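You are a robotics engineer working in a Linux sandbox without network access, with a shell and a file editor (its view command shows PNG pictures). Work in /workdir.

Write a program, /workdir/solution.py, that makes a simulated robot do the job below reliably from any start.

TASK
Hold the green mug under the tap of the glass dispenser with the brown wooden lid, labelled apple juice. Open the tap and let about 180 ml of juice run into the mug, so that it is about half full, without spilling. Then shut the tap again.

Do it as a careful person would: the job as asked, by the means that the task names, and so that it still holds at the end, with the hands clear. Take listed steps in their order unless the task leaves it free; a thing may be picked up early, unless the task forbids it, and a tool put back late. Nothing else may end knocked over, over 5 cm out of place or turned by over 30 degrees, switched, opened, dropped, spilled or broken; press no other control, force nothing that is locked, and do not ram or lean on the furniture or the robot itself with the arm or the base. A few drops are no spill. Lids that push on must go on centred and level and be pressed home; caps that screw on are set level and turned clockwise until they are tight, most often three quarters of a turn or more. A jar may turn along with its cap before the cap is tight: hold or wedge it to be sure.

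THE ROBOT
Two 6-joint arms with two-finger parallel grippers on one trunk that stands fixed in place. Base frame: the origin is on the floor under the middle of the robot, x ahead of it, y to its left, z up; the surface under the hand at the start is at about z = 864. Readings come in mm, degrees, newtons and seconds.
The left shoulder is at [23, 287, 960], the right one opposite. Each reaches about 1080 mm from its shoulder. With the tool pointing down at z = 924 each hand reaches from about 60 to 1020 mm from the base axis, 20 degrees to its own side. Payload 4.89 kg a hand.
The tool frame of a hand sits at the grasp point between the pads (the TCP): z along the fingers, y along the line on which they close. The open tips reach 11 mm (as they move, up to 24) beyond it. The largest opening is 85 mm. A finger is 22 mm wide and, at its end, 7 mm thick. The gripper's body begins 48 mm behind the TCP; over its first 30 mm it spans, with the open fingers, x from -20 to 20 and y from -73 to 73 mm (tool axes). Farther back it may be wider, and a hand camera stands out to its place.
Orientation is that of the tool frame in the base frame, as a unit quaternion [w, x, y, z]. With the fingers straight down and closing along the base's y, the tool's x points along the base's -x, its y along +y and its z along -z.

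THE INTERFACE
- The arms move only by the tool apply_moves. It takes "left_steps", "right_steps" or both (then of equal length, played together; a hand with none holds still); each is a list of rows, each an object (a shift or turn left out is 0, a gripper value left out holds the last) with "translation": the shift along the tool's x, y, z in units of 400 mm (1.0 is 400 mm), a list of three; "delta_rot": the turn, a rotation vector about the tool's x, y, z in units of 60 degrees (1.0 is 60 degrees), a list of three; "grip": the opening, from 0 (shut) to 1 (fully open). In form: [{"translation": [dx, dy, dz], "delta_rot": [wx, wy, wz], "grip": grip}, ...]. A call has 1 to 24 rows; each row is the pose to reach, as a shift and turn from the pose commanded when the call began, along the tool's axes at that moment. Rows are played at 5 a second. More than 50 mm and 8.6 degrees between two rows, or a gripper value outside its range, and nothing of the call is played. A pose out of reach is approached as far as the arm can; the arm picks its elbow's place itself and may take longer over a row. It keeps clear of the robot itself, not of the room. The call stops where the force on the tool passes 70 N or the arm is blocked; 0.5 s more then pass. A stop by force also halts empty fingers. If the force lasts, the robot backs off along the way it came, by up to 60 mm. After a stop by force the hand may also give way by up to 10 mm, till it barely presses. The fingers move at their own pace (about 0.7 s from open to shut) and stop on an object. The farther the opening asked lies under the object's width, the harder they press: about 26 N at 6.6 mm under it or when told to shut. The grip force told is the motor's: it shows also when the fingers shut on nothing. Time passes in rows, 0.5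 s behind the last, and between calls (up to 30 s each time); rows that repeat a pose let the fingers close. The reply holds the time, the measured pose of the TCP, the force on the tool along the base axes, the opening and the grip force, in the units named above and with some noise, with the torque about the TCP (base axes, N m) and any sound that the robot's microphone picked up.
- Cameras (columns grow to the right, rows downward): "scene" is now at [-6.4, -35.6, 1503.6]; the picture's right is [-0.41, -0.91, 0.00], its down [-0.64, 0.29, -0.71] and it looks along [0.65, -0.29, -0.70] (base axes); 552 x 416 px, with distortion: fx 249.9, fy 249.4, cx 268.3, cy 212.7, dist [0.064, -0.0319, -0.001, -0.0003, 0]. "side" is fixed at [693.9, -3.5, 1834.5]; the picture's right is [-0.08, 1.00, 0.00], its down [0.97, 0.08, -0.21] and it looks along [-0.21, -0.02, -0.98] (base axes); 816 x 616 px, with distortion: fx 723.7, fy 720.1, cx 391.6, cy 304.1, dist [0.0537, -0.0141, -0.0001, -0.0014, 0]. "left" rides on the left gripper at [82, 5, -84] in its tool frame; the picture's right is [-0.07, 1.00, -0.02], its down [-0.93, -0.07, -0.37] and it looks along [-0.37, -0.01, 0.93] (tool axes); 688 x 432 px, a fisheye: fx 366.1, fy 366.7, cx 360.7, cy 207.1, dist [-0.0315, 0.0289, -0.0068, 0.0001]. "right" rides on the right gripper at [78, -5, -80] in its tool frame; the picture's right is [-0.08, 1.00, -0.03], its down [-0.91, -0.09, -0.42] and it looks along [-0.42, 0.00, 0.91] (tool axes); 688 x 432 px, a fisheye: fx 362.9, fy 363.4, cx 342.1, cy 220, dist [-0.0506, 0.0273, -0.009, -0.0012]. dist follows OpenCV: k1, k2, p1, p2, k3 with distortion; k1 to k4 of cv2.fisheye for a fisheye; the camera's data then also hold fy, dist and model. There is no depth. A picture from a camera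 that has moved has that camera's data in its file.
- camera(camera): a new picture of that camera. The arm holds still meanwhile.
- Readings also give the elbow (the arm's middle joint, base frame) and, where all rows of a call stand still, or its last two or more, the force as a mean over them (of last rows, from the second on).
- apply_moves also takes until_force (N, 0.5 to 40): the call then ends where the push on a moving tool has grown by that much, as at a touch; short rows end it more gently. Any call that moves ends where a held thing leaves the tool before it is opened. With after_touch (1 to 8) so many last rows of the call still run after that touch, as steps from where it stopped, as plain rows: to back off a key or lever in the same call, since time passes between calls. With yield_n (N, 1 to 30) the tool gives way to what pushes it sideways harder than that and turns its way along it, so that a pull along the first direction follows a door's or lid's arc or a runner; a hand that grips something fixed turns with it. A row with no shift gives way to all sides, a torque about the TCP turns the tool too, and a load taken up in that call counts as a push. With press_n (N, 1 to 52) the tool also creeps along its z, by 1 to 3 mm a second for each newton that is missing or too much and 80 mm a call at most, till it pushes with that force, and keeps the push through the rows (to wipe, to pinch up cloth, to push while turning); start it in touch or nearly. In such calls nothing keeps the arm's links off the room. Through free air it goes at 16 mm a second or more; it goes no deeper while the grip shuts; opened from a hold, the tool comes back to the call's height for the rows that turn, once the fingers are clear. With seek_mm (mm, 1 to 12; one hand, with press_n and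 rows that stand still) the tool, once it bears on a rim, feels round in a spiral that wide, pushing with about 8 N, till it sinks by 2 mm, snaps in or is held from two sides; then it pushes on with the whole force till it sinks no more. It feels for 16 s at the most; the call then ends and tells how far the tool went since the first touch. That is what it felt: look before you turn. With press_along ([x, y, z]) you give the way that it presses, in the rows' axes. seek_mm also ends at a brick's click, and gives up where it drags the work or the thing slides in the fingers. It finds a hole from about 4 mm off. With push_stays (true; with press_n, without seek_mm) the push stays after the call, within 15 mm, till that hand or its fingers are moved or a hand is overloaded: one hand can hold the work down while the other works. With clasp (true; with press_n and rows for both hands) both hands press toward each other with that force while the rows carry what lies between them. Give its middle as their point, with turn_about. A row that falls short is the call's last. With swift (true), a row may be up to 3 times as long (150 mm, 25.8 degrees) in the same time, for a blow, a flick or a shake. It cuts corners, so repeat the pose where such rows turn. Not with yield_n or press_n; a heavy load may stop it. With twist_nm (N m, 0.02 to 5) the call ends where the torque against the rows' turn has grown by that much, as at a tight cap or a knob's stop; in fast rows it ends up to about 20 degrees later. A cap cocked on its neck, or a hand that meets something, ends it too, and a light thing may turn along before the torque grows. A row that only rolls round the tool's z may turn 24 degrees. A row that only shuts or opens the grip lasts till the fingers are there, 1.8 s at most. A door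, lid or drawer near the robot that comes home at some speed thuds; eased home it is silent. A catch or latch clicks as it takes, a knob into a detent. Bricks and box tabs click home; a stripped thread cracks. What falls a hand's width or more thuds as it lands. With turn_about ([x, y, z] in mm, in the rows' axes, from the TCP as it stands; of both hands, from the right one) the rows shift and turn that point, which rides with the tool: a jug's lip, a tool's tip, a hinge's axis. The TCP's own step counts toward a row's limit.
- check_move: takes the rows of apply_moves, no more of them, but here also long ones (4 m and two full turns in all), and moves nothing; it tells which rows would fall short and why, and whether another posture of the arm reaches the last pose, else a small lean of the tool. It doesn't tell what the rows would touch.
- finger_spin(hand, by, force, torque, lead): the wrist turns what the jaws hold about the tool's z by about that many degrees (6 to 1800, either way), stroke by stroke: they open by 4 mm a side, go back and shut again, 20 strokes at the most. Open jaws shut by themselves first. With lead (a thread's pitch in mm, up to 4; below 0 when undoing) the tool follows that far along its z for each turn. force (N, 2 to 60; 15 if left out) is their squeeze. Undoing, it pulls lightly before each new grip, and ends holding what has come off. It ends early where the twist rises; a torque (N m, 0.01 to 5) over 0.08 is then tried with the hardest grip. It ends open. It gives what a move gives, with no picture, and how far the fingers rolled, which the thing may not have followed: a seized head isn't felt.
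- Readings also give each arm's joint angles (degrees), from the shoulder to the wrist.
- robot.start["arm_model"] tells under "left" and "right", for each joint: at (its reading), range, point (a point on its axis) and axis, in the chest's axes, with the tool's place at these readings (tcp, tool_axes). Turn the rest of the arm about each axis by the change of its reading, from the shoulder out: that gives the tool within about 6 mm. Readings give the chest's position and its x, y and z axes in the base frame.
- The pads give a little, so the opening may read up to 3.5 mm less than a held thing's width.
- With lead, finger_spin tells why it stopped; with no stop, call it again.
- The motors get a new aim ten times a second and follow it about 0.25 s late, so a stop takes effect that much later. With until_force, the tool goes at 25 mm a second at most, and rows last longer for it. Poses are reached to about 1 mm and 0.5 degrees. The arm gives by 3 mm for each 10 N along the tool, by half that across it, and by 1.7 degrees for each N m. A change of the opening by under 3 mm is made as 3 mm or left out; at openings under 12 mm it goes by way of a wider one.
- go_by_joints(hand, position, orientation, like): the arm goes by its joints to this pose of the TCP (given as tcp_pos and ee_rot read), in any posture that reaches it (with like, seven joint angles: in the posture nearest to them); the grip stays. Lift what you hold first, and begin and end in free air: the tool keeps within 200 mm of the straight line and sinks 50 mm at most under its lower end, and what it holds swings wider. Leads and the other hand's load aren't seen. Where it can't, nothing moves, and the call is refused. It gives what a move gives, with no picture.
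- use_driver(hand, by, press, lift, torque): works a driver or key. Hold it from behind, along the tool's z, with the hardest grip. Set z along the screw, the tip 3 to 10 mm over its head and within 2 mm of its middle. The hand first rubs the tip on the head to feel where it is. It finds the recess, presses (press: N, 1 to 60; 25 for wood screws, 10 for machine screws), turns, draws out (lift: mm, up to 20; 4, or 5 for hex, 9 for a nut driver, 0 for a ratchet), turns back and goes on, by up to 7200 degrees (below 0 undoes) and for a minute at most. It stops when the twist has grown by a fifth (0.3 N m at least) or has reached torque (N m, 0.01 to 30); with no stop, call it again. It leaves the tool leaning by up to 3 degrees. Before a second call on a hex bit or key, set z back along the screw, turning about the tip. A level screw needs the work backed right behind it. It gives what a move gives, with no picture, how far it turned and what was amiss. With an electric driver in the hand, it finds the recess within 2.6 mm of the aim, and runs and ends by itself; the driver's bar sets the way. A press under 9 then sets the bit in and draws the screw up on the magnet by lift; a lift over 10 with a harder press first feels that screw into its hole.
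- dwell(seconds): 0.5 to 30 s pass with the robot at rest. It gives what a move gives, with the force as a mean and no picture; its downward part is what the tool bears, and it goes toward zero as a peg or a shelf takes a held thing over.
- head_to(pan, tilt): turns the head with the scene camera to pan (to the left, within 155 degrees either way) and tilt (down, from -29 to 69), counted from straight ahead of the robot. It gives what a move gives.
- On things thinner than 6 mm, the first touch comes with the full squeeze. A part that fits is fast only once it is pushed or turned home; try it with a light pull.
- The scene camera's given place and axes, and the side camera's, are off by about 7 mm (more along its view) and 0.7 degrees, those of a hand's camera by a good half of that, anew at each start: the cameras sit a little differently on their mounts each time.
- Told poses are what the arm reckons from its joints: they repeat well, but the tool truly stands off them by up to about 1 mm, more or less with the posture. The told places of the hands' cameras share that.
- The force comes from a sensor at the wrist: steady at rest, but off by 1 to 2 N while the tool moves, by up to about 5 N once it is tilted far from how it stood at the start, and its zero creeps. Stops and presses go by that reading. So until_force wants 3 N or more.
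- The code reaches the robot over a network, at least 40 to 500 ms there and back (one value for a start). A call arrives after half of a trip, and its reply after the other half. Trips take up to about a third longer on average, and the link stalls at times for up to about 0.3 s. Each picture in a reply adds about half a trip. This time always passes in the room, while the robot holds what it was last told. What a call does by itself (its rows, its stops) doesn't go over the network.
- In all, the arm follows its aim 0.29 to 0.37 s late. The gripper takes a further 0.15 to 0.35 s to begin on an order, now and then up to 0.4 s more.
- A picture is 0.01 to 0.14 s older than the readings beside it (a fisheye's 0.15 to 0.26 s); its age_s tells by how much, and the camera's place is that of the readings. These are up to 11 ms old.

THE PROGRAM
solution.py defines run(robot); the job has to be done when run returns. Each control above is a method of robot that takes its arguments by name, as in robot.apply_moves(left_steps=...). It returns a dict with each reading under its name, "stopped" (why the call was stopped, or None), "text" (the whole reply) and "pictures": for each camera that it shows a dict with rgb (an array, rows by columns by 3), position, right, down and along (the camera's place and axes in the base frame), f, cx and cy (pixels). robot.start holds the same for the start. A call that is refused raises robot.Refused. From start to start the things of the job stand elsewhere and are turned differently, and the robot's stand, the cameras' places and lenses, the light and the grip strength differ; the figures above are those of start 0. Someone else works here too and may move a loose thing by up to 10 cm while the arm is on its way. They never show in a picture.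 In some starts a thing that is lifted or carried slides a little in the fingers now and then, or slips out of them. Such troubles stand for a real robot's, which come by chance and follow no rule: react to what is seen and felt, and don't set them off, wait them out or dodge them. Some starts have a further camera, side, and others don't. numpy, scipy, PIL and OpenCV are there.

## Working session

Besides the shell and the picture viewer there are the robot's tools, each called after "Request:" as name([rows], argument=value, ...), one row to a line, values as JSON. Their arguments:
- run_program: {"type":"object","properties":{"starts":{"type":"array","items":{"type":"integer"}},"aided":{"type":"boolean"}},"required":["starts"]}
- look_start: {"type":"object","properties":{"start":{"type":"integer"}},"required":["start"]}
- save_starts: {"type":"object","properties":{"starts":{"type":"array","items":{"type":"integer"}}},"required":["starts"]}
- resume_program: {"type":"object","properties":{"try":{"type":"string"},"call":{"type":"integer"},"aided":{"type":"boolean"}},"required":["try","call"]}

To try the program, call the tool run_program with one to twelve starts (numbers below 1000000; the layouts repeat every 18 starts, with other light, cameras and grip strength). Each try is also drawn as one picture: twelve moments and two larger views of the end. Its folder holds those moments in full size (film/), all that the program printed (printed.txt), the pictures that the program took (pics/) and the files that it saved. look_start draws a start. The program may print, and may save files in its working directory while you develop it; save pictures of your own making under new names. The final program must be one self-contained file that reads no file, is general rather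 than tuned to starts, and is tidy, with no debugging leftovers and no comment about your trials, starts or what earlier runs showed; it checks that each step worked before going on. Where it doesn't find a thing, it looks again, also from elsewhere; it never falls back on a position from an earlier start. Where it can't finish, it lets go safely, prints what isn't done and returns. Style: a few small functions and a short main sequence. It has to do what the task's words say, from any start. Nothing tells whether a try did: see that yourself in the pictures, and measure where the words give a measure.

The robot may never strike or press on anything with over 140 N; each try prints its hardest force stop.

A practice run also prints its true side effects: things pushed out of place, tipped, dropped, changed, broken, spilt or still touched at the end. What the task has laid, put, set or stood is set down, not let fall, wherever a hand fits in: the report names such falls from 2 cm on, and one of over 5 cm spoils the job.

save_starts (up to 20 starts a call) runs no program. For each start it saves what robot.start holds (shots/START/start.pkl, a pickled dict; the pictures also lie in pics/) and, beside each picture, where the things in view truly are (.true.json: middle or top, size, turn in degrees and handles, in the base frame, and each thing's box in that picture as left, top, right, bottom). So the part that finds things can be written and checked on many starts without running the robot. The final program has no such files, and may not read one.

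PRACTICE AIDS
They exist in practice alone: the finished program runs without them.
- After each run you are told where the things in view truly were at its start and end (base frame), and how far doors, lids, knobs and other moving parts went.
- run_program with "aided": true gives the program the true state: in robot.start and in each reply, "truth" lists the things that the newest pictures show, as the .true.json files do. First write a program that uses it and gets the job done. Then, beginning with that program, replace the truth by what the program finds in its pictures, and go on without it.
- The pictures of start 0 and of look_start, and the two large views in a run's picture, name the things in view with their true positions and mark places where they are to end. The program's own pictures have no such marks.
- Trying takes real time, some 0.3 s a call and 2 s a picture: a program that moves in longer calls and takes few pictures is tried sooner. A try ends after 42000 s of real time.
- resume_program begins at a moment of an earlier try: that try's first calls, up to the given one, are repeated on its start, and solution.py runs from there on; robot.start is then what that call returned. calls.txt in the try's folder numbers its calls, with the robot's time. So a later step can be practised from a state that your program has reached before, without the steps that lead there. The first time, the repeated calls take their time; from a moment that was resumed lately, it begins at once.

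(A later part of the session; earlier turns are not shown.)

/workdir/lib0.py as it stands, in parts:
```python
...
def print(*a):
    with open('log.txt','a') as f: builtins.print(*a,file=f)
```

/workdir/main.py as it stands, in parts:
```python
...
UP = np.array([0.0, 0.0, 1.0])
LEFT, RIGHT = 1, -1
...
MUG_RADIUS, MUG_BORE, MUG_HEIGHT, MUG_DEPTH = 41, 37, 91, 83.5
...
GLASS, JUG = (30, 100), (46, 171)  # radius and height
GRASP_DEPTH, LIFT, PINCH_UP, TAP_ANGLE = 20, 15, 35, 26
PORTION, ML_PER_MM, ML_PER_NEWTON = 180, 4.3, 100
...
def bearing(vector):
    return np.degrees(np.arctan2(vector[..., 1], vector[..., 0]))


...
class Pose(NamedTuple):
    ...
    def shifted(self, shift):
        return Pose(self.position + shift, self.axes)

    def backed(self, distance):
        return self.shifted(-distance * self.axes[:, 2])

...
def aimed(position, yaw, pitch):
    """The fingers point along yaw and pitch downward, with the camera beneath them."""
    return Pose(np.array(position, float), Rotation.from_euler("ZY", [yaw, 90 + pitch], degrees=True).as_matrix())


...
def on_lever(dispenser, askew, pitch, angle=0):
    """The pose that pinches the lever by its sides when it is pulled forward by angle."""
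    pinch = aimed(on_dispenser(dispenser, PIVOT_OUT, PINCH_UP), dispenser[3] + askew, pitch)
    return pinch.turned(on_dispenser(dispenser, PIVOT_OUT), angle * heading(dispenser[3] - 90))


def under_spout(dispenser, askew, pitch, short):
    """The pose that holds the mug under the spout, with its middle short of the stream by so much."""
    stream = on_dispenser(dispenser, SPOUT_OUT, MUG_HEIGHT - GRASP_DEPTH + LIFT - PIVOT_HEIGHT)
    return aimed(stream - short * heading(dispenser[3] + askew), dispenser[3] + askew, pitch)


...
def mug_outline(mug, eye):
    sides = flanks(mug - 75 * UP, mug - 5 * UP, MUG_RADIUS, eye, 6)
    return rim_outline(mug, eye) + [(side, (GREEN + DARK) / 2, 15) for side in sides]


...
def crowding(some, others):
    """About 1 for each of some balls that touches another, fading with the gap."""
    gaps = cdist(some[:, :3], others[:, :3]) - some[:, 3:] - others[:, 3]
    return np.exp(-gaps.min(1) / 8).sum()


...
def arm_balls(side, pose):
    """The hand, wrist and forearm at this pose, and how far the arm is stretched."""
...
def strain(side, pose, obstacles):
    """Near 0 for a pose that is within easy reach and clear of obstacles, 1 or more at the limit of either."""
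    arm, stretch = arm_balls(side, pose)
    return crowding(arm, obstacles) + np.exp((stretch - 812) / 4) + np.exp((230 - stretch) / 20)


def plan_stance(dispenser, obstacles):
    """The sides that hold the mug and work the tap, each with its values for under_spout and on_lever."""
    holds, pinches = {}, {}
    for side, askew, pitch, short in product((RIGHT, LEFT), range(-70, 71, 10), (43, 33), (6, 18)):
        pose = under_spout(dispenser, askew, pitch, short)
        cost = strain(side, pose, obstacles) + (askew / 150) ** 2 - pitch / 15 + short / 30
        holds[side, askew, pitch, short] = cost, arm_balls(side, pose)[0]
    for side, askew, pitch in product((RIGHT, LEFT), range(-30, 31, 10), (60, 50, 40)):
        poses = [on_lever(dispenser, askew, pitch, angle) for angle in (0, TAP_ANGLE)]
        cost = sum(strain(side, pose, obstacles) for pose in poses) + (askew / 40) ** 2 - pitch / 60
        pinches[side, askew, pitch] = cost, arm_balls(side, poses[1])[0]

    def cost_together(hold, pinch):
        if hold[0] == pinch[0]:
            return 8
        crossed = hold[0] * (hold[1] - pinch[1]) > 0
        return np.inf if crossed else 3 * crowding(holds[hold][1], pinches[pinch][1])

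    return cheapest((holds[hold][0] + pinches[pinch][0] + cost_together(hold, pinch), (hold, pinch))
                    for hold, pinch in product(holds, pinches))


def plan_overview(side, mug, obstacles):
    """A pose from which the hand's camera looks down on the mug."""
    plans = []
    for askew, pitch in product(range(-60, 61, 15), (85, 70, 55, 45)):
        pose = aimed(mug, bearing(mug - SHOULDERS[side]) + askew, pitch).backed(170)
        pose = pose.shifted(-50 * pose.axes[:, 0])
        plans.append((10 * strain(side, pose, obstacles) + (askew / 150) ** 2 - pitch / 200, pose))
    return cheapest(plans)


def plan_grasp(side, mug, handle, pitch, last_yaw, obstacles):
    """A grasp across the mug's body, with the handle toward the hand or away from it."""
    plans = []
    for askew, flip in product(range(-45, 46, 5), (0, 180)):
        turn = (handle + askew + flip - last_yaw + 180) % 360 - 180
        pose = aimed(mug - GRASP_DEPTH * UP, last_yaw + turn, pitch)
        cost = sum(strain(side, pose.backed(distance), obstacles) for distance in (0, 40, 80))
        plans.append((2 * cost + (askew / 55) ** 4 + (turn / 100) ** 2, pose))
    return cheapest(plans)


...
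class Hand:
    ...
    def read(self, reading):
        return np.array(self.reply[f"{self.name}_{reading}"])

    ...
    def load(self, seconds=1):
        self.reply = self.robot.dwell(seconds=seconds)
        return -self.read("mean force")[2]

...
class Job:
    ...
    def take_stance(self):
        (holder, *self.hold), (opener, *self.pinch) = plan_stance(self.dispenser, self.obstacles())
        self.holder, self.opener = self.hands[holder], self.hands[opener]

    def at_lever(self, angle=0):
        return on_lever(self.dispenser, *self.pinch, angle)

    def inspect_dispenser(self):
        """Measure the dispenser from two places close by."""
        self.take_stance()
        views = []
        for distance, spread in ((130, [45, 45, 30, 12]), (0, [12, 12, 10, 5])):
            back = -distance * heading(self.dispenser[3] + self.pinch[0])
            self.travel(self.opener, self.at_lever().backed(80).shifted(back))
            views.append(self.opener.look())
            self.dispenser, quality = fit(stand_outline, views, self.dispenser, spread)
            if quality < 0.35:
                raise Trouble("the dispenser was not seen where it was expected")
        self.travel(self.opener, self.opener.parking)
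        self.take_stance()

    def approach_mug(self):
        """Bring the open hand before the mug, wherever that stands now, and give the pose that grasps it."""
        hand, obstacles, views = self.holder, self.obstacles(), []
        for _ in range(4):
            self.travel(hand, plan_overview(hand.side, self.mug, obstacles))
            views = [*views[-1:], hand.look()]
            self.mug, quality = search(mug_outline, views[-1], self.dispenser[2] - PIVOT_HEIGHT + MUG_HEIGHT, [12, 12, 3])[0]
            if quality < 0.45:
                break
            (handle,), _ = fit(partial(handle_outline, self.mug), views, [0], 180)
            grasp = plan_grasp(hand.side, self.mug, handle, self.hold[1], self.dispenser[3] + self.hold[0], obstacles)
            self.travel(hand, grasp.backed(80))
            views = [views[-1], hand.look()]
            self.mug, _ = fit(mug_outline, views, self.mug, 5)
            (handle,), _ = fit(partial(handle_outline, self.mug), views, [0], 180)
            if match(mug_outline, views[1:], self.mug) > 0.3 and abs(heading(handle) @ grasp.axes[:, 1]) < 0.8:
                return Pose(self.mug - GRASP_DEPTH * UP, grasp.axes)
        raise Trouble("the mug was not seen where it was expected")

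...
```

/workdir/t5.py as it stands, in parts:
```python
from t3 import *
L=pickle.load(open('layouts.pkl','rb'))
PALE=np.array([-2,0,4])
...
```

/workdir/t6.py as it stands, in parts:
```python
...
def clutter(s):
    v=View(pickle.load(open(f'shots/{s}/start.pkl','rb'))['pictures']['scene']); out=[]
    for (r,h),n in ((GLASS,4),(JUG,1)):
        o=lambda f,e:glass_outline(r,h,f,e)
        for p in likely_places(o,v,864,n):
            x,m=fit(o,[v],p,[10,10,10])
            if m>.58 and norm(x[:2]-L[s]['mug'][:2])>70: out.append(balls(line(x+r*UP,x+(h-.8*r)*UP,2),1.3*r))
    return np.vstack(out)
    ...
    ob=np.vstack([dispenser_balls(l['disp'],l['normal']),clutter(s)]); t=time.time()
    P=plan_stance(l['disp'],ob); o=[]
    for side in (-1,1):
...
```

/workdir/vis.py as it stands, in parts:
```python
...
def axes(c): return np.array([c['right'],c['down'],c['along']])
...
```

View /workdir/pics/m.png

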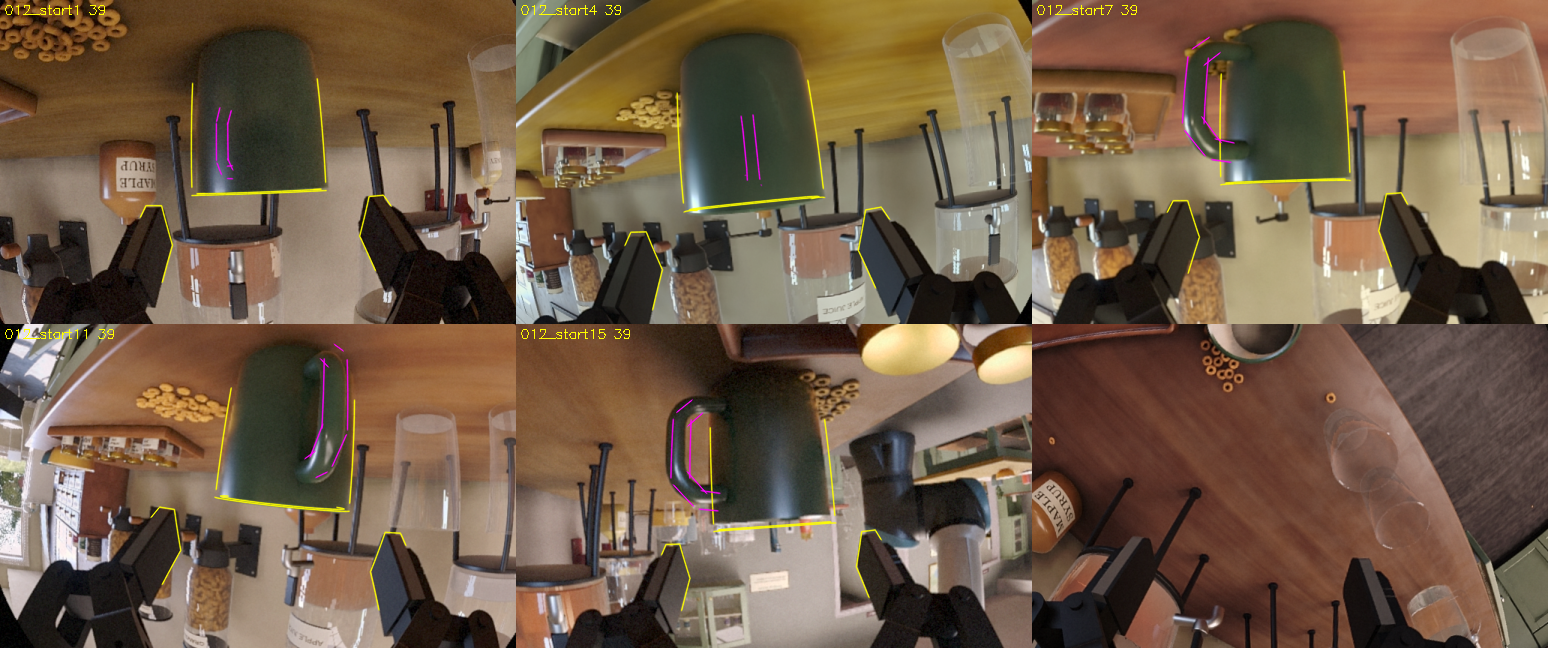

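```bash
cd /workdir && python3 - <<'EOF'
s=open('main.py').read()
def rep(a,b):
    global s
    assert a in s,a
    s=s.replace(a,b)
rep("GRASP_DEPTH, LIFT, PINCH_UP, TAP_ANGLE = 20, 15, 35, 26","GRASP_DEPTH, GRASP_PITCH, LIFT, PINCH_UP, TAP_ANGLE = 21, 44, 15, 31, 26")
rep("dispenser[3] + askew, pitch)\n    return pinch","dispenser[3] + askew, pitch).backed(10)\n    return pinch")
rep("def under_spout(dispenser, askew, pitch, short)","def under_spout(dispenser, askew, short)")
rep("dispenser[3] + askew), dispenser[3] + askew, pitch)","dispenser[3] + askew), dispenser[3] + askew, GRASP_PITCH)")
a=s.index('def plan_stance');b=s.index('    def cost_together')
s=s[:a]+'''def plan_stance(mug, dispenser, obstacles):
    """The sides that hold the mug and work the tap, each with its values for under_spout and on_lever."""
    holds, pinches = {}, {}
    for side in (RIGHT, LEFT):
        grasps = [aimed(mug - GRASP_DEPTH * UP, yaw, GRASP_PITCH) for yaw in range(0, 360, 10)]
        fetching = min(3, np.quantile([strain(side, grasp, obstacles) for grasp in grasps], 0.25)) + 0.4 * (side == LEFT)
        for askew, short in product(range(-70, 71, 10), (10, 18)):
            pose = under_spout(dispenser, askew, short)
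            cost = fetching + strain(side, pose, obstacles) + (askew / 150) ** 2 + short / 30
            holds[side, askew, short] = cost, arm_balls(side, pose)[0]
        for askew, pitch in product(range(-30, 31, 10), range(40, 61, 5)):
            shut, opened = (on_lever(dispenser, askew, pitch, angle) for angle in (0, TAP_ANGLE))
            cost = sum(strain(side, pose, obstacles) for pose in (shut.backed(70), shut, opened))
            pinches[side, askew, pitch] = cost + (askew / 40) ** 2 - pitch / 60, arm_balls(side, opened)[0]

'''+s[b:]
rep("3 * crowding(holds[hold][1], pinches[pinch][1])","crowding(holds[hold][1], pinches[pinch][1])")
rep("plan_stance(self.dispenser,","plan_stance(self.mug, self.dispenser,")
rep("askew, pitch).backed(170)\n        pose = pose.shifted(-50 * pose.axes[:, 0])","askew, pitch).backed(190)\n        pose = pose.shifted(-20 * pose.axes[:, 0])")
rep("def plan_grasp(side, mug, handle, pitch, last_yaw","def plan_grasp(side, mug, handle, last_yaw")
rep("last_yaw + turn, pitch)","last_yaw + turn, GRASP_PITCH)")
rep("handle, self.hold[1], self.dispenser","handle, self.dispenser")
s=s.replace("self.at_lever().backed(80)","self.at_lever().backed(70)")
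rep("self.mug) > 0.3 and","self.mug) > 0.24 and")
rep("mug - 5 * UP, MUG_RADIUS, eye, 6)","mug - 5 * UP, MUG_RADIUS, eye, 8)")
open('main.py','w').write(s)
s=open('t6.py').read()
s=s[:s.index("    P=plan_stance")].replace("(h-.8*r)","(h-r)")+'''    h,p=plan_stance(l['mug'],l['disp'],ob); side,s2=h[0],p[0]
    A,sa=arm_balls(side,under_spout(l['disp'],*h[1:])); B,sb=arm_balls(s2,on_lever(l['disp'],*p[1:],26)); B0,sb0=arm_balls(s2,on_lever(l['disp'],*p[1:]))
    gap=lambda a,b:round((cdist(a[:,:3],b[:,:3])-a[:,3:]-b[:,3]).min())
    g=plan_grasp(side,l['mug'],l['handle'],l['disp'][3]+h[1],ob); G,sg=arm_balls(side,g); o=plan_overview(side,l['mug'],ob)
    print(s,round(l['disp'][3]-l['normal']),h,p,f"str {sa:.0f} {sb0:.0f} {arm_balls(s2,on_lever(l['disp'],*p[1:]).backed(70))[1]:.0f} gaps {gap(A,ob)} {gap(B,ob)} {gap(A,B)} grasp {bearing(g.axes[:,2]):.0f} gap {gap(G,ob)} str {sg:.0f} ov {np.degrees(np.arcsin(-o.axes[2,2])):.0f}")
'''
open('t6.py','w').write(s)
import pickle,numpy as np
L=pickle.load(open('layouts.pkl','rb'))
L[3]['disp']=np.array([951,78,1036,-50.]);L[6]['disp']=np.array([995,85,1051,35.]);L[16]['disp']=np.array([1117,181,1038,-5.])
pickle.dump(L,open('layouts.pkl','wb'))
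EOF
python3 t6.py; python3 -c "
from main import *
d=np.array([1001,84.9,1048.1,35.2]); p=on_lever(d,-10,60).backed(70).shifted(4*UP); print(p.position,arm_balls(1,p)[1])"; grep -n "" runs/012_start6/calls.txt | tail -2 | cut -c1-600
```

```text
0 -36 (-1, 50, 18) (1, 10, 60) str 515 685 682 gaps 22 24 17 grasp 45 gap 33 str 415 ov 85
1 -1 (-1, 40, 18) (1, 0, 60) str 401 608 615 gaps 29 27 13 grasp 2 gap 79 str 398 ov 85
2 2 (-1, 40, 18) (1, 0, 60) str 350 581 596 gaps 29 27 13 grasp 94 gap 65 str 352 ov 85
3 -44 (-1, 50, 10) (1, 10, 60) str 781 706 704 gaps 20 24 11 grasp 40 gap 18 str 528 ov 85
4 -37 (-1, 60, 18) (1, 10, 50) str 541 807 783 gaps 16 25 11 grasp -12 gap 55 str 338 ov 85
5 -39 (-1, 50, 18) (1, 10, 60) str 440 475 488 gaps 22 24 17 grasp 3 gap 32 str 329 ov 85
6 40 (1, -40, 18) (-1, 0, 60) str 675 791 784 gaps 29 27 13 grasp 42 gap 31 str 613 ov 85
7 -49 (-1, 60, 18) (1, 20, 55) str 495 466 470 gaps 16 22 16 grasp -2 gap 27 str 296 ov 85
8 -13 (-1, 40, 18) (1, 0, 60) str 399 523 535 gaps 29 27 13 grasp 102 gap 81 str 316 ov 85
9 -41 (-1, 50, 18) (1, 10, 60) str 504 591 594 gaps 22 24 17 grasp -1 gap 77 str 361 ov 85
10 59 (1, -40, 18) (-1, 0, 60) str 497 703 704 gaps 29 27 13 grasp 33 gap 133 str 345 ov 85
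11 21 (1, -40, 18) (-1, 0, 60) str 775 771 771 gaps 29 27 13 grasp -64 gap 44 str 656 ov 70
12 -26 (-1, 50, 18) (1, 10, 60) str 285 672 676 gaps 22 24 17 grasp 90 gap 74 str 316 ov 85
13 -4 (-1, 40, 18) (1, 0, 60) str 433 541 554 gaps 29 27 13 grasp 70 gap 61 str 387 ov 85
14 47 (-1, 30, 18) (1, -10, 60) str 440 667 698 gaps 34 24 11 grasp 83 gap 89 str 362 ov 85
15 58 (1, -40, 18) (-1, 0, 60) str 373 672 671 gaps 29 27 13 grasp 16 gap 92 str 272 ov 85
16 -44 (1, 40, 10) (1, 30, 40) str 766 781 759 gaps 15 16 -71 grasp 29 gap 30 str 788 ov 55
17 -18 (-1, 40, 18) (1, 0, 60) str 411 540 548 gaps 22 27 13 grasp 102 gap 136 str 297 ov 85
[ 879.00670358    7.34343514 1152.3820323 ] 829.136466274272
11:11 18.1 s camera
12:12 20.9 s apply_moves
```

```bash
cd /workdir && cat main.py
```

```text
"""Half fill the green mug at the apple juice dispenser: one hand holds the mug, the other works the tap.

Lengths are in mm, angles in degrees. The mug is told by the middle of its rim, the dispenser by
[x, y, z, yaw]: its axis at the height of the lever's pivot, and the way one faces to look at its tap.
"""
import time
from functools import partial
from itertools import product
from typing import NamedTuple

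import cv2
import numpy as np
from scipy.optimize import differential_evolution
from scipy.spatial.distance import cdist
from scipy.spatial.transform import Rotation

UP = np.array([0.0, 0.0, 1.0])
LEFT, RIGHT = 1, -1
SHOULDERS = {LEFT: np.array([60, 420, 960]), RIGHT: np.array([60, -420, 960])}
COUNTER_HEIGHT = 864
MUG_RADIUS, MUG_BORE, MUG_HEIGHT, MUG_DEPTH = 41, 37, 91, 83.5
HANDLE = [(46, 17), (59, 18), (71, 29), (70, 62), (60, 72)]  # out from the mug's axis and down from its rim
PIVOT_OUT, PIVOT_HEIGHT, SPOUT_OUT, LID_UP = 105, 185, 121, 182
GLASS, JUG = (30, 100), (46, 171)  # radius and height
GRASP_DEPTH, GRASP_PITCH, LIFT, PINCH_UP, TAP_ANGLE = 21, 44, 15, 31, 26
PORTION, ML_PER_MM, ML_PER_NEWTON = 180, 4.3, 100

# Tones, as weights on the logarithms of red, green and blue.
DARK, WHITE, GREY = np.array([-1.5, 0, 0]), np.array([0, 0.5, 1]), np.array([-2, 0, 0.7])
GREEN, BROWN, PALE = np.array([-3, 3, 0]), np.array([1.5, 0, -1.5]), np.array([-2, 0, 4])

# Balls [x, y, z, radius] that cover a hand, in its tool frame.
HAND = np.array([[0, 47, 0, 14], [0, -47, 0, 14], [0, 55, -28, 16], [0, -55, -28, 16], [0, 52, -62, 24],
                 [0, -52, -62, 24], [0, 0, -72, 26], [0, 0, -115, 48], [0, 0, -180, 45], [87, 0, -93, 24],
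                 [-36, 0, -100, 22]])


class Trouble(Exception):
    """A step did not work."""


# ---------------------------------------------------------------- geometry

def heading(yaw):
    yaw = np.radians(yaw)
    return np.stack([np.cos(yaw), np.sin(yaw), 0 * yaw], -1)


def bearing(vector):
    return np.degrees(np.arctan2(vector[..., 1], vector[..., 0]))


def norm(vector):
    return np.linalg.norm(vector, axis=-1)


def line(a, b, pieces=8):
    return a + (b - a) * np.linspace(0, 1, pieces + 1)[:, None]


def arc(centre, radius, middle=0, half=180, pieces=24):
    return centre + radius * heading(middle + np.linspace(-half, half, pieces + 1))


def on_dispenser(dispenser, out, up=0, around=0):
    """The point that lies so far from the dispenser's axis, above the pivot and round from the tap."""
    return dispenser[..., :3] - out * heading(dispenser[..., 3] + around) + up * UP


def legs(dispenser):
    return [(on_dispenser(dispenser, 88, -175, around), on_dispenser(dispenser, 72, -45, around))
            for around in (45, -45, 120, -120)]


class Pose(NamedTuple):
    position: np.ndarray
    axes: np.ndarray

    def shifted(self, shift):
        return Pose(self.position + shift, self.axes)

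    def backed(self, distance):
        return self.shifted(-distance * self.axes[:, 2])

    def turned(self, centre, turn):
        turn = Rotation.from_rotvec(turn, degrees=True).as_matrix()
        return Pose(centre + turn @ (self.position - centre), turn @ self.axes)


def aimed(position, yaw, pitch):
    """The fingers point along yaw and pitch downward, with the camera beneath them."""
    return Pose(np.array(position, float), Rotation.from_euler("ZY", [yaw, 90 + pitch], degrees=True).as_matrix())


def between(start, end, step=35):
    shift, turn = end.position - start.position, Rotation.from_matrix(end.axes @ start.axes.T).as_rotvec(degrees=True)
    count = int(max(norm(shift) / step, norm(turn) / 8)) + 1
    return [start.turned(start.position, turn * k / count).shifted(shift * k / count) for k in range(1, count + 1)]


def on_lever(dispenser, askew, pitch, angle=0):
    """The pose that pinches the lever by its sides when it is pulled forward by angle."""
    pinch = aimed(on_dispenser(dispenser, PIVOT_OUT, PINCH_UP), dispenser[3] + askew, pitch).backed(10)
    return pinch.turned(on_dispenser(dispenser, PIVOT_OUT), angle * heading(dispenser[3] - 90))


def under_spout(dispenser, askew, short):
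    """The pose that holds the mug under the spout, with its middle short of the stream by so much."""
    stream = on_dispenser(dispenser, SPOUT_OUT, MUG_HEIGHT - GRASP_DEPTH + LIFT - PIVOT_HEIGHT)
    return aimed(stream - short * heading(dispenser[3] + askew), dispenser[3] + askew, GRASP_PITCH)


# ---------------------------------------------------------------- seeing

class View:
    """A picture with its camera, in the base frame or in the frame given by origin and axes."""

    def __init__(self, picture, origin=0, axes=np.eye(3)):
        self.picture = picture
        self.eye = (np.array(picture["position"]) - origin) @ axes
        self.axes = np.array([picture["right"], picture["down"], picture["along"]]) @ axes
        self.tones = np.log(cv2.GaussianBlur(picture["rgb"].astype(np.float32), (0, 0), 0.7) + 8)

    def pixels(self, points):
        x, y, z = np.moveaxis((points - self.eye) @ self.axes.T, -1, 0)
        lens, off_axis = self.picture, np.hypot(x, y) + 1e-9
        angle, terms = np.minimum(np.arctan2(off_axis, z), 1.3), lens["dist"]
        if lens["model"] != "fisheye":
            angle, terms = np.minimum(np.tan(angle), 1.7), terms[:2]
        scale = angle * np.polyval([*terms[::-1], 1], angle ** 2) / off_axis
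        return np.stack([lens["cx"] + lens["f"] * x * scale, lens["cy"] + lens["fy"] * y * scale], -1)

    def at(self, pixels):
        """Log colours at these pixels, NaN outside the picture."""
        return cv2.remap(self.tones, pixels.astype(np.float32), None, cv2.INTER_LINEAR, borderValue=[np.nan] * 3)

    def contrast(self, curve, tone, width):
        """For each piece of a curve, from -1 to 1: how much more of the tone lies within width on its left."""
        pixels = self.pixels(curve)
        middle, left = (pixels[:, 1:] + pixels[:, :-1]) / 2, np.diff(pixels, axis=1)[..., ::-1] * [1, -1]
        left /= norm(left)[..., None] + 1e-9
        width = width * self.picture["f"] / norm(curve[:, :1] - self.eye)[..., None]
        steps = [self.at(middle + left * np.minimum(gap, width)) - self.at(middle - left * gap)
                 for gap in (1.2, 1.5 + 0.3 * width, 1.5 + width)]
        return np.nan_to_num(np.tanh(np.array(steps) @ tone)).mean(0)


def match(outline, views, candidates):
    """How well the outline of each candidate lies on edges in the views, from -1 to 1."""
    candidates = np.atleast_2d(candidates)[:, None]
    return np.hstack([view.contrast(*edge) for view in views for edge in outline(candidates, view.eye)]).mean(1)


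def fit(outline, views, guess, spread):
    """The values within guess +- spread whose outline matches the views best, and that match."""
    bounds = np.stack([np.subtract(guess, spread), np.add(guess, spread)], 1)
    best = differential_evolution(lambda values: -match(outline, views, values.T), bounds, x0=guess, seed=0,
                                  strategy="rand1bin", popsize=25, maxiter=200, tol=0.003, recombination=0.9,
                                  polish=False, vectorized=True, updating="deferred")
    return best.x, -best.fun


def likely_places(outline, view, height, count=4):
    """The places at about this height that match an outline best."""
    grid = np.stack(np.meshgrid(np.arange(200, 1300, 8.0), np.arange(-800, 800, 8.0), height), -1).reshape(-1, 3)
    matches = match(outline, [view], grid)
    for _ in range(count):
        place = grid[matches.argmax()]
        matches[norm(grid - place) < 80] = -1
        yield place


def search(outline, view, height, spread):
    """The best few places for an outline at about this height, as (place, match), the best first."""
    return sorted((fit(outline, [view], place, spread) for place in likely_places(outline, view, height)),
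                  key=lambda found: -found[1])


def flanks(foot, top, radius, eye, pieces=8):
    """The two sides of a rod as seen from eye."""
    side = np.cross(top - foot, eye - foot)
    distance = (norm(side) / norm(top - foot))[..., None]
    side = side / norm(side)[..., None] * radius / np.sqrt(np.maximum(1 - (radius / distance) ** 2, 0.3))
    return [line(foot + side, top + side, pieces), line(top - side, foot - side, pieces)]


def finger_outline(shift, eye):
    """The open pads in the tool frame, for a camera that sits off its told place by shift."""
    pad = np.array([[-11, 42.5, -12], [-11, 42.5, 10], [11, 42.5, 10], [11, 49.5, 10], [11, 49.5, 2]])
    return [(line(a, b, int(norm(b - a) / 3)) - shift, GREY, 5)
            for corners in (pad[::-1], pad * [1, -1, 1]) for a, b in zip(corners, corners[1:])]


def rim_outline(mug, eye):
    far_side = bearing(mug - eye)
    return [(arc(mug - UP, MUG_BORE + 1, far_side, 130, 20), WHITE, 8),
            (arc(mug, MUG_RADIUS + 0.4, far_side, 100, 16), GREEN, 2)]


def mug_outline(mug, eye):
    sides = flanks(mug - 75 * UP, mug - 5 * UP, MUG_RADIUS, eye, 8)
    return rim_outline(mug, eye) + [(side, (GREEN + DARK) / 2, 15) for side in sides]


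def handle_outline(mug, yaw, eye):
    bow = [mug + out * heading(yaw[..., 0]) - down * UP for out, down in HANDLE]
    return [(side, GREEN, 5) for a, b in zip(bow, bow[1:]) for side in flanks(a, b, 5, eye, 4)]


def juice_outline(mug, depth, eye):
    return [(arc(mug - depth * UP, MUG_BORE + 0.3, bearing(mug - eye), 60, 16), -2 * WHITE, 5)]


def glass_outline(radius, height, foot, eye):
    top = foot + height * UP
    ends = [arc(top, radius + 2, bearing(top - eye), 80, 8), arc(foot, radius - 2, bearing(eye - foot), 80, 8)]
    return [(curve, PALE, 5) for curve in ends + flanks(foot, top, radius, eye, 6)]


def lid_outline(middle, eye):
    return [(arc(middle, 66), BROWN, 15)]


def lever_outline(dispenser, angle, eye):
    foot, top = on_dispenser(dispenser, PIVOT_OUT, 3), on_dispenser(dispenser, PIVOT_OUT + 44 * np.radians(angle), 46)
    askew = np.radians(bearing(foot - eye) - dispenser[..., 3])[..., None]
    right, left = flanks(foot, top, 2 + 6.2 * abs(np.cos(askew)) + 1.7 * abs(np.sin(askew)), eye, 16)
    return [(right, DARK, 6), (left, DARK, 6), (line(right[:, -1:], left[:, :1]), DARK, 6)]


def stand_outline(dispenser, eye):
    axis = dispenser[..., :3]
    ring = [arc(axis - 34 * UP, 70, bearing(eye - axis), -60, 16), arc(axis - 42 * UP, 74, bearing(eye - axis), 60, 16)]
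    rods = [side for leg in legs(dispenser) for side in flanks(*leg, 4, eye, 6)]
    return [(curve, DARK, 4) for curve in ring + rods] + lever_outline(dispenser, 0, eye)


def dispenser_outline(dispenser, eye):
    axis = dispenser[..., :3]
    label = arc(axis + 75 * UP, 75, dispenser[..., 3] + 180, 42, 8)
    label = np.hstack([label, label[:, -1:] + 25 * UP, label[:, ::-1] + 50 * UP, label[:, :1] + 25 * UP, label[:, :1]])
    return stand_outline(dispenser, eye) + lid_outline(axis + LID_UP * UP, eye) + [(label, 2 * WHITE, 12)]


def edge_outline(height, edge, eye):
    """The counter's front edge, given the way that leads across it and its distance from the robot."""
    middle, along = edge[..., 1:] * heading(edge[..., 0]) + height * UP, 700 * heading(edge[..., 0] - 90)
    return [(line(middle - along, middle + along, 40), -GREEN, 40)]


# ---------------------------------------------------------------- planning

def balls(centres, radius):
    return np.insert(np.atleast_2d(centres), 3, radius, axis=1)


def cheapest(plans):
    return min(plans, key=lambda plan: plan[0])[1]


def crowding(some, others):
    """About 1 for each of some balls that touches another, fading with the gap."""
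    gaps = cdist(some[:, :3], others[:, :3]) - some[:, 3:] - others[:, 3]
    return np.exp(-gaps.min(1) / 8).sum()


def dispenser_balls(dispenser, across):
    """The dispenser, and the room taken by what stands in a row with it."""
    axis, tap = dispenser[:3], line(on_dispenser(dispenser, SPOUT_OUT, -28), on_dispenser(dispenser, PIVOT_OUT, 35), 3)
    row = [axis + back * heading(across) + left * heading(across + 90) + up * UP
           for back, left in ((-55, 320), (50, -350), (50, -520)) for up in (0, 130)]
    return np.vstack([balls(line(axis, axis + 140 * UP, 3), 80), balls(tap, 11), balls(row, 115),
                      *[balls(line(*leg, 6), 7) for leg in legs(dispenser)]])


def arm_balls(side, pose):
    """The hand, wrist and forearm at this pose, and how far the arm is stretched."""
    shoulder, wrist = SHOULDERS[side], pose.backed(242).position
    splay = side * np.degrees(np.arcsin(min(1, 134 / norm((wrist - shoulder)[:2]))))
    hinge = heading(bearing(wrist - shoulder) + splay + 90)
    link = np.cross(hinge, pose.axes[:, 2])
    knee = wrist + 100 * link / norm(link)
    span = knee + 134 * side * hinge - shoulder
    elbow = shoulder + span / 2 + np.cross(span, hinge) * np.sqrt(max(0, (408 / norm(span)) ** 2 - 0.25))
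    hand = balls(pose.position + HAND[:, :3] @ pose.axes.T, HAND[:, 3])
    return np.vstack([hand, balls([wrist, knee], 52), balls(line(elbow, shoulder + span, 4), 44)]), norm(span)


def strain(side, pose, obstacles):
    """Near 0 for a pose that is within easy reach and clear of obstacles, 1 or more at the limit of either."""
    arm, stretch = arm_balls(side, pose)
    return crowding(arm, obstacles) + np.exp((stretch - 812) / 4) + np.exp((230 - stretch) / 20)


def plan_stance(mug, dispenser, obstacles):
    """The sides that hold the mug and work the tap, each with its values for under_spout and on_lever."""
    holds, pinches = {}, {}
    for side in (RIGHT, LEFT):
        grasps = [aimed(mug - GRASP_DEPTH * UP, yaw, GRASP_PITCH) for yaw in range(0, 360, 10)]
        fetching = min(3, np.quantile([strain(side, grasp, obstacles) for grasp in grasps], 0.25)) + 0.4 * (side == LEFT)
        for askew, short in product(range(-70, 71, 10), (10, 18)):
            pose = under_spout(dispenser, askew, short)
            cost = fetching + strain(side, pose, obstacles) + (askew / 150) ** 2 + short / 30
            holds[side, askew, short] = cost, arm_balls(side, pose)[0]
        for askew, pitch in product(range(-30, 31, 10), range(40, 61, 5)):
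            shut, opened = (on_lever(dispenser, askew, pitch, angle) for angle in (0, TAP_ANGLE))
            cost = sum(strain(side, pose, obstacles) for pose in (shut.backed(70), shut, opened))
            pinches[side, askew, pitch] = cost + (askew / 40) ** 2 - pitch / 60, arm_balls(side, opened)[0]

    def cost_together(hold, pinch):
        if hold[0] == pinch[0]:
            return 8
        crossed = hold[0] * (hold[1] - pinch[1]) > 0
        return np.inf if crossed else crowding(holds[hold][1], pinches[pinch][1])

    return cheapest((holds[hold][0] + pinches[pinch][0] + cost_together(hold, pinch), (hold, pinch))
                    for hold, pinch in product(holds, pinches))


def plan_overview(side, mug, obstacles):
    """A pose from which the hand's camera looks down on the mug."""
    plans = []
    for askew, pitch in product(range(-60, 61, 15), (85, 70, 55, 45)):
        pose = aimed(mug, bearing(mug - SHOULDERS[side]) + askew, pitch).backed(190)
        pose = pose.shifted(-20 * pose.axes[:, 0])
        plans.append((10 * strain(side, pose, obstacles) + (askew / 150) ** 2 - pitch / 200, pose))
    return cheapest(plans)


def plan_grasp(side, mug, handle, last_yaw, obstacles):
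    """A grasp across the mug's body, with the handle toward the hand or away from it."""
    plans = []
    for askew, flip in product(range(-45, 46, 5), (0, 180)):
        turn = (handle + askew + flip - last_yaw + 180) % 360 - 180
        pose = aimed(mug - GRASP_DEPTH * UP, last_yaw + turn, GRASP_PITCH)
        cost = sum(strain(side, pose.backed(distance), obstacles) for distance in (0, 40, 80))
        plans.append((2 * cost + (askew / 55) ** 4 + (turn / 100) ** 2, pose))
    return cheapest(plans)


def plan_way(side, start, end, obstacles, with_mug=False):
    """The poses of a way that is bent once if that keeps it clearer; the mug is carried at one height."""
    step = 15 if with_mug else 30
    straight = between(start, end, step)
    detours = [distance * heading(yaw) + rise * UP
               for distance, yaw, rise in product((40, 90), range(0, 360, 45), [0] if with_mug else [0, 60])]
    bends = [straight[len(straight) // 2].shifted(detour) for detour in detours]
    ways = [straight] + [between(start, bend, step) + between(bend, end, step) for bend in bends]

    def cost(pose):
        return 0.1 + strain(side, pose, obstacles) + with_mug * crowding(balls(pose.position - 35 * UP, 74), obstacles)

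    return cheapest((sum(map(cost, way)), way) for way in ways)


# ---------------------------------------------------------------- moving

class Hand:
    def __init__(self, robot, side):
        self.robot, self.side, self.name = robot, side, "left" if side > 0 else "right"
        self.reply = robot.start
        self.pose, self.parking = self.measured_pose(), aimed([380, 320 * side, 1320], -20 * side, 62)
        self.finger_views = [View(robot.start["pictures"][self.name], *self.pose)]

    def read(self, reading):
        return np.array(self.reply[f"{self.name}_{reading}"])

    def measured_pose(self):
        return Pose(self.read("tcp_pos"), Rotation.from_quat(np.roll(self.read("ee_rot"), -1)).as_matrix())

    def row(self, pose, opening):
        turn = Rotation.from_matrix(self.pose.axes.T @ pose.axes).as_rotvec(degrees=True)
        row = {"translation": ((pose.position - self.pose.position) @ self.pose.axes / 400).tolist(),
               "delta_rot": (turn / 60).tolist()}
        return row if opening is None else {**row, "grip": opening / 85}

    def follow(self, poses, opening=None, **options):
        """Go through the poses, and tell whether the last was reached."""
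        for first in range(0, len(poses), 24):
            part = poses[first:first + 24]
            steps = {f"{self.name}_steps": [self.row(pose, opening) for pose in part]}
            self.reply, self.pose = self.robot.apply_moves(**steps, **options), part[-1]
            if self.reply["stopped"] or norm(self.read("tcp_pos") - self.pose.position) > 10:
                self.pose = self.measured_pose()
                return False
        return True

    def go(self, poses, opening=None):
        if not self.follow(poses, opening):
            raise Trouble(f"the {self.name} arm did not get through ({self.reply['stopped']})")

    def move(self, pose, opening=None, step=30):
        self.go(between(self.pose, pose, step), opening)

    def feel_to(self, pose, step=10):
        """Go slowly, and tell whether the pose was reached without a touch."""
        return self.follow(between(self.pose, pose, step), until_force=5)

    def grip(self, opening):
        self.follow([self.pose] * 2, opening)
        return self.read("gripper_width")

    def load(self, seconds=1):
        self.reply = self.robot.dwell(seconds=seconds)
        return -self.read("mean force")[2]

    def look(self):
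        """A view from the open hand, with the camera's place corrected by how the fingers appear in it."""
        self.reply = self.robot.dwell(seconds=0.5)
        self.pose = self.measured_pose()
        view = View(self.robot.camera(camera=self.name)["pictures"][self.name])
        self.finger_views.append(View(view.picture, *self.pose))
        view.eye += self.pose.axes @ fit(finger_outline, self.finger_views[-4:], [0, 0, 0], 14)[0]
        return view


# ---------------------------------------------------------------- the job

class Job:
    def __init__(self, robot):
        self.robot, self.hands = robot, {side: Hand(robot, side) for side in (LEFT, RIGHT)}
        self.holding = self.placed = False
        self.amount, self.flow, self.open_time = 0, 8.0, 0

    def raise_hands(self):
        for hand in self.hands.values():
            x, y, _ = hand.pose.position
            raised = Pose(np.array([min(x, hand.parking.position[0]), y, hand.parking.position[2]]), hand.pose.axes)
            hand.follow(between(hand.pose, raised) + between(raised, hand.parking), opening=85)
            hand.look()

    def survey(self):
        """Find the mug, the dispenser and the glassware with the head's camera."""
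        for pan, tilt in ((0, 40), (25, 32), (-25, 32), (0, 55)):
            self.robot.head_to(pan=pan, tilt=tilt)
            view = View(self.robot.camera(camera="scene")["pictures"]["scene"])
            self.across = fit(partial(edge_outline, COUNTER_HEIGHT), [view], [0, 400], [70, 350])[0][0]
            self.mug, mug_match = search(mug_outline, view, COUNTER_HEIGHT + MUG_HEIGHT, [30, 30, 20])[0]
            lids = likely_places(lid_outline, view, COUNTER_HEIGHT + PIVOT_HEIGHT + LID_UP)
            self.dispenser, dispenser_match = max(
                (fit(dispenser_outline, [view], [*(lid - LID_UP * UP), self.across], [50, 30, 15, 80]) for lid in lids),
                key=lambda found: found[1])
            self.glassware = [balls(line(foot + radius * UP, foot + (height - radius) * UP, 2), 1.3 * radius)
                              for radius, height in (GLASS, JUG)
                              for foot, quality in search(partial(glass_outline, radius, height), view, COUNTER_HEIGHT, 10)
                              if quality > 0.6 and norm((foot - self.mug)[:2]) > MUG_RADIUS + radius]
            if mug_match > 0.5 and dispenser_match > 0.45:
                return
        raise Trouble("the mug and the juice dispenser were not both found")

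    def obstacles(self):
        return np.vstack([dispenser_balls(self.dispenser, self.across), *self.glassware])

    def travel(self, hand, pose):
        if norm(pose.position - hand.pose.position) > 8:
            other_arm, _ = arm_balls(-hand.side, self.hands[-hand.side].pose)
            obstacles = np.vstack([self.obstacles(), other_arm, balls(self.mug - 40 * UP, 55)])
            hand.go(plan_way(hand.side, hand.pose, pose, obstacles))

    def take_stance(self):
        (holder, *self.hold), (opener, *self.pinch) = plan_stance(self.mug, self.dispenser, self.obstacles())
        self.holder, self.opener = self.hands[holder], self.hands[opener]

    def at_lever(self, angle=0):
        return on_lever(self.dispenser, *self.pinch, angle)

    def inspect_dispenser(self):
        """Measure the dispenser from two places close by."""
        self.take_stance()
        views = []
        for distance, spread in ((130, [45, 45, 30, 12]), (0, [12, 12, 10, 5])):
            back = -distance * heading(self.dispenser[3] + self.pinch[0])
            self.travel(self.opener, self.at_lever().backed(70).shifted(back))
            views.append(self.opener.look())
            self.dispenser, quality = fit(stand_outline, views, self.dispenser, spread)
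            if quality < 0.35:
                raise Trouble("the dispenser was not seen where it was expected")
        self.travel(self.opener, self.opener.parking)
        self.take_stance()

    def approach_mug(self):
        """Bring the open hand before the mug, wherever that stands now, and give the pose that grasps it."""
        hand, obstacles, views = self.holder, self.obstacles(), []
        for _ in range(4):
            self.travel(hand, plan_overview(hand.side, self.mug, obstacles))
            views = [*views[-1:], hand.look()]
            self.mug, quality = search(mug_outline, views[-1], self.dispenser[2] - PIVOT_HEIGHT + MUG_HEIGHT, [12, 12, 3])[0]
            if quality < 0.45:
                break
            (handle,), _ = fit(partial(handle_outline, self.mug), views, [0], 180)
            grasp = plan_grasp(hand.side, self.mug, handle, self.dispenser[3] + self.hold[0], obstacles)
            self.travel(hand, grasp.backed(80))
            views = [views[-1], hand.look()]
            self.mug, _ = fit(mug_outline, views, self.mug, 5)
            (handle,), _ = fit(partial(handle_outline, self.mug), views, [0], 180)
            if match(mug_outline, views[1:], self.mug) > 0.24 and abs(heading(handle) @ grasp.axes[:, 1]) < 0.8:
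                return Pose(self.mug - GRASP_DEPTH * UP, grasp.axes)
        raise Trouble("the mug was not seen where it was expected")

    def fetch_mug(self):
        """Take the mug and carry it under the spout; tell whether it is still held there."""
        hand, grasp = self.holder, self.approach_mug()
        if not hand.feel_to(grasp):
            return False
        tare = hand.load()
        self.holding = hand.grip(72) > 77
        if not self.holding:
            return False
        hand.move(grasp.shifted(LIFT * UP), step=6)
        way = plan_way(hand.side, hand.pose, under_spout(self.dispenser, *self.hold), self.obstacles(), with_mug=True)
        return hand.load() > tare + 1 and hand.follow(way, until_force=6) and hand.load() > tare + 1

    def place_mug(self):
        """Have the mug under the spout: held, or standing there if only one arm reaches the dispenser."""
        self.let_go()
        self.placed = self.fetch_mug()
        self.mug = self.holder.pose.position + GRASP_DEPTH * UP
        if not self.placed or self.holder is self.opener:
            self.release_mug()

    def release_mug(self):
        """Stand the mug on the counter where it is, and draw the hand back."""
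        hand = self.holder
        if self.holding:
            hand.feel_to(hand.pose.shifted(-(LIFT + 8) * UP), step=1.5)
            self.mug, self.holding = hand.pose.position + GRASP_DEPTH * UP, False
        hand.grip(85)
        hand.follow(between(hand.pose, hand.pose.backed(80), 12))

    def let_go(self):
        if self.holder is not self.opener:
            self.travel(self.opener, self.opener.parking)
        if self.holding:
            self.release_mug()
        self.travel(self.holder, self.holder.parking)

    def look_at_tap(self):
        """See whether the mug is still in place and how much it holds; give the lever's angle."""
        self.travel(self.opener, self.at_lever().backed(70))
        view = self.opener.look()
        self.dispenser, quality = fit(stand_outline, [view], self.dispenser, [20, 20, 0.5, 6])
        if quality < 0.35:
            raise Trouble("the dispenser was not seen where it was expected")
        mug, quality = fit(rim_outline, [view], self.mug, [25, 25, 0.5])
        off_stream = norm((mug - on_dispenser(self.dispenser, SPOUT_OUT))[:2])
        self.placed = quality > 0.35 and norm(mug - self.mug) < 8 and off_stream < 27
        (depth,), quality = fit(partial(juice_outline, mug), [view], [45], 30)
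        seen = (MUG_DEPTH - depth) * ML_PER_MM
        if quality > 0.5 and self.amount / 2 < seen < self.amount * 2:
            self.amount, self.flow = seen, seen / self.open_time
        return fit(partial(lever_outline, self.dispenser), [view], [0], 15)[0][0]

    def let_run(self, amount):
        """Wait with the tap open for the amount to run; a held mug's growing weight tells the flow."""
        opened, times, weighed = self.opener.reply["clock"] - 1.3, [], []
        while True:
            weighed.append(self.holder.load(0.5) * ML_PER_NEWTON)
            times.append(self.holder.reply["clock"] - opened)
            if self.holding and len(times) > 3:
                self.flow = max(np.polyfit(times, weighed, 1)[0], 0.1)
            amiss = self.holding and (np.ptp(weighed[-2:]) > 60 or len(times) > 3 and self.flow < 2)
            rest = 0 if amiss else max(0, amount / self.flow - times[-1])
            if rest < 2:
                time.sleep(rest)
                self.open_time += times[-1] + rest
                self.amount += self.flow * (times[-1] + rest)
                return

    def work_tap(self, amount, ajar=0):
        """Pinch the lever, let the amount run, and press the lever home."""
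        hand = self.opener
        hand.move(self.at_lever(ajar).backed(40), opening=42, step=12)
        if hand.feel_to(self.at_lever(ajar)) and 13 < hand.grip(9) < 23:
            try:
                if amount and hand.follow(between(hand.pose, self.at_lever(TAP_ANGLE))):
                    self.let_run(amount)
            finally:
                hand.follow(between(hand.pose, self.at_lever()) + between(self.at_lever(), self.at_lever(-5), 1.5))
        hand.grip(42)
        hand.move(self.at_lever().backed(70), step=20)
        hand.grip(85)

    def fill_mug(self):
        for _ in range(10):
            if not self.placed:
                self.place_mug()
                continue
            ajar = self.look_at_tap()
            missing = PORTION - self.amount
            if ajar > 2.5:
                self.work_tap(0, ajar)
            elif missing < 15:
                return
            elif self.placed:
                self.work_tap(missing if self.holding else min(missing, 110))
        raise Trouble("the mug did not get its portion")


def run(robot):
    job = Job(robot)
    job.raise_hands()
    for _ in range(3):
        try:
            job.survey()
            job.inspect_dispenser()
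            job.fill_mug()
            job.let_go()
            print(f"Done: about {job.amount:.0f} ml.")
            return
        except (Trouble, robot.Refused) as trouble:
            print(f"Trouble: {trouble}")
            if job.holding:
                job.release_mug()
            break
```

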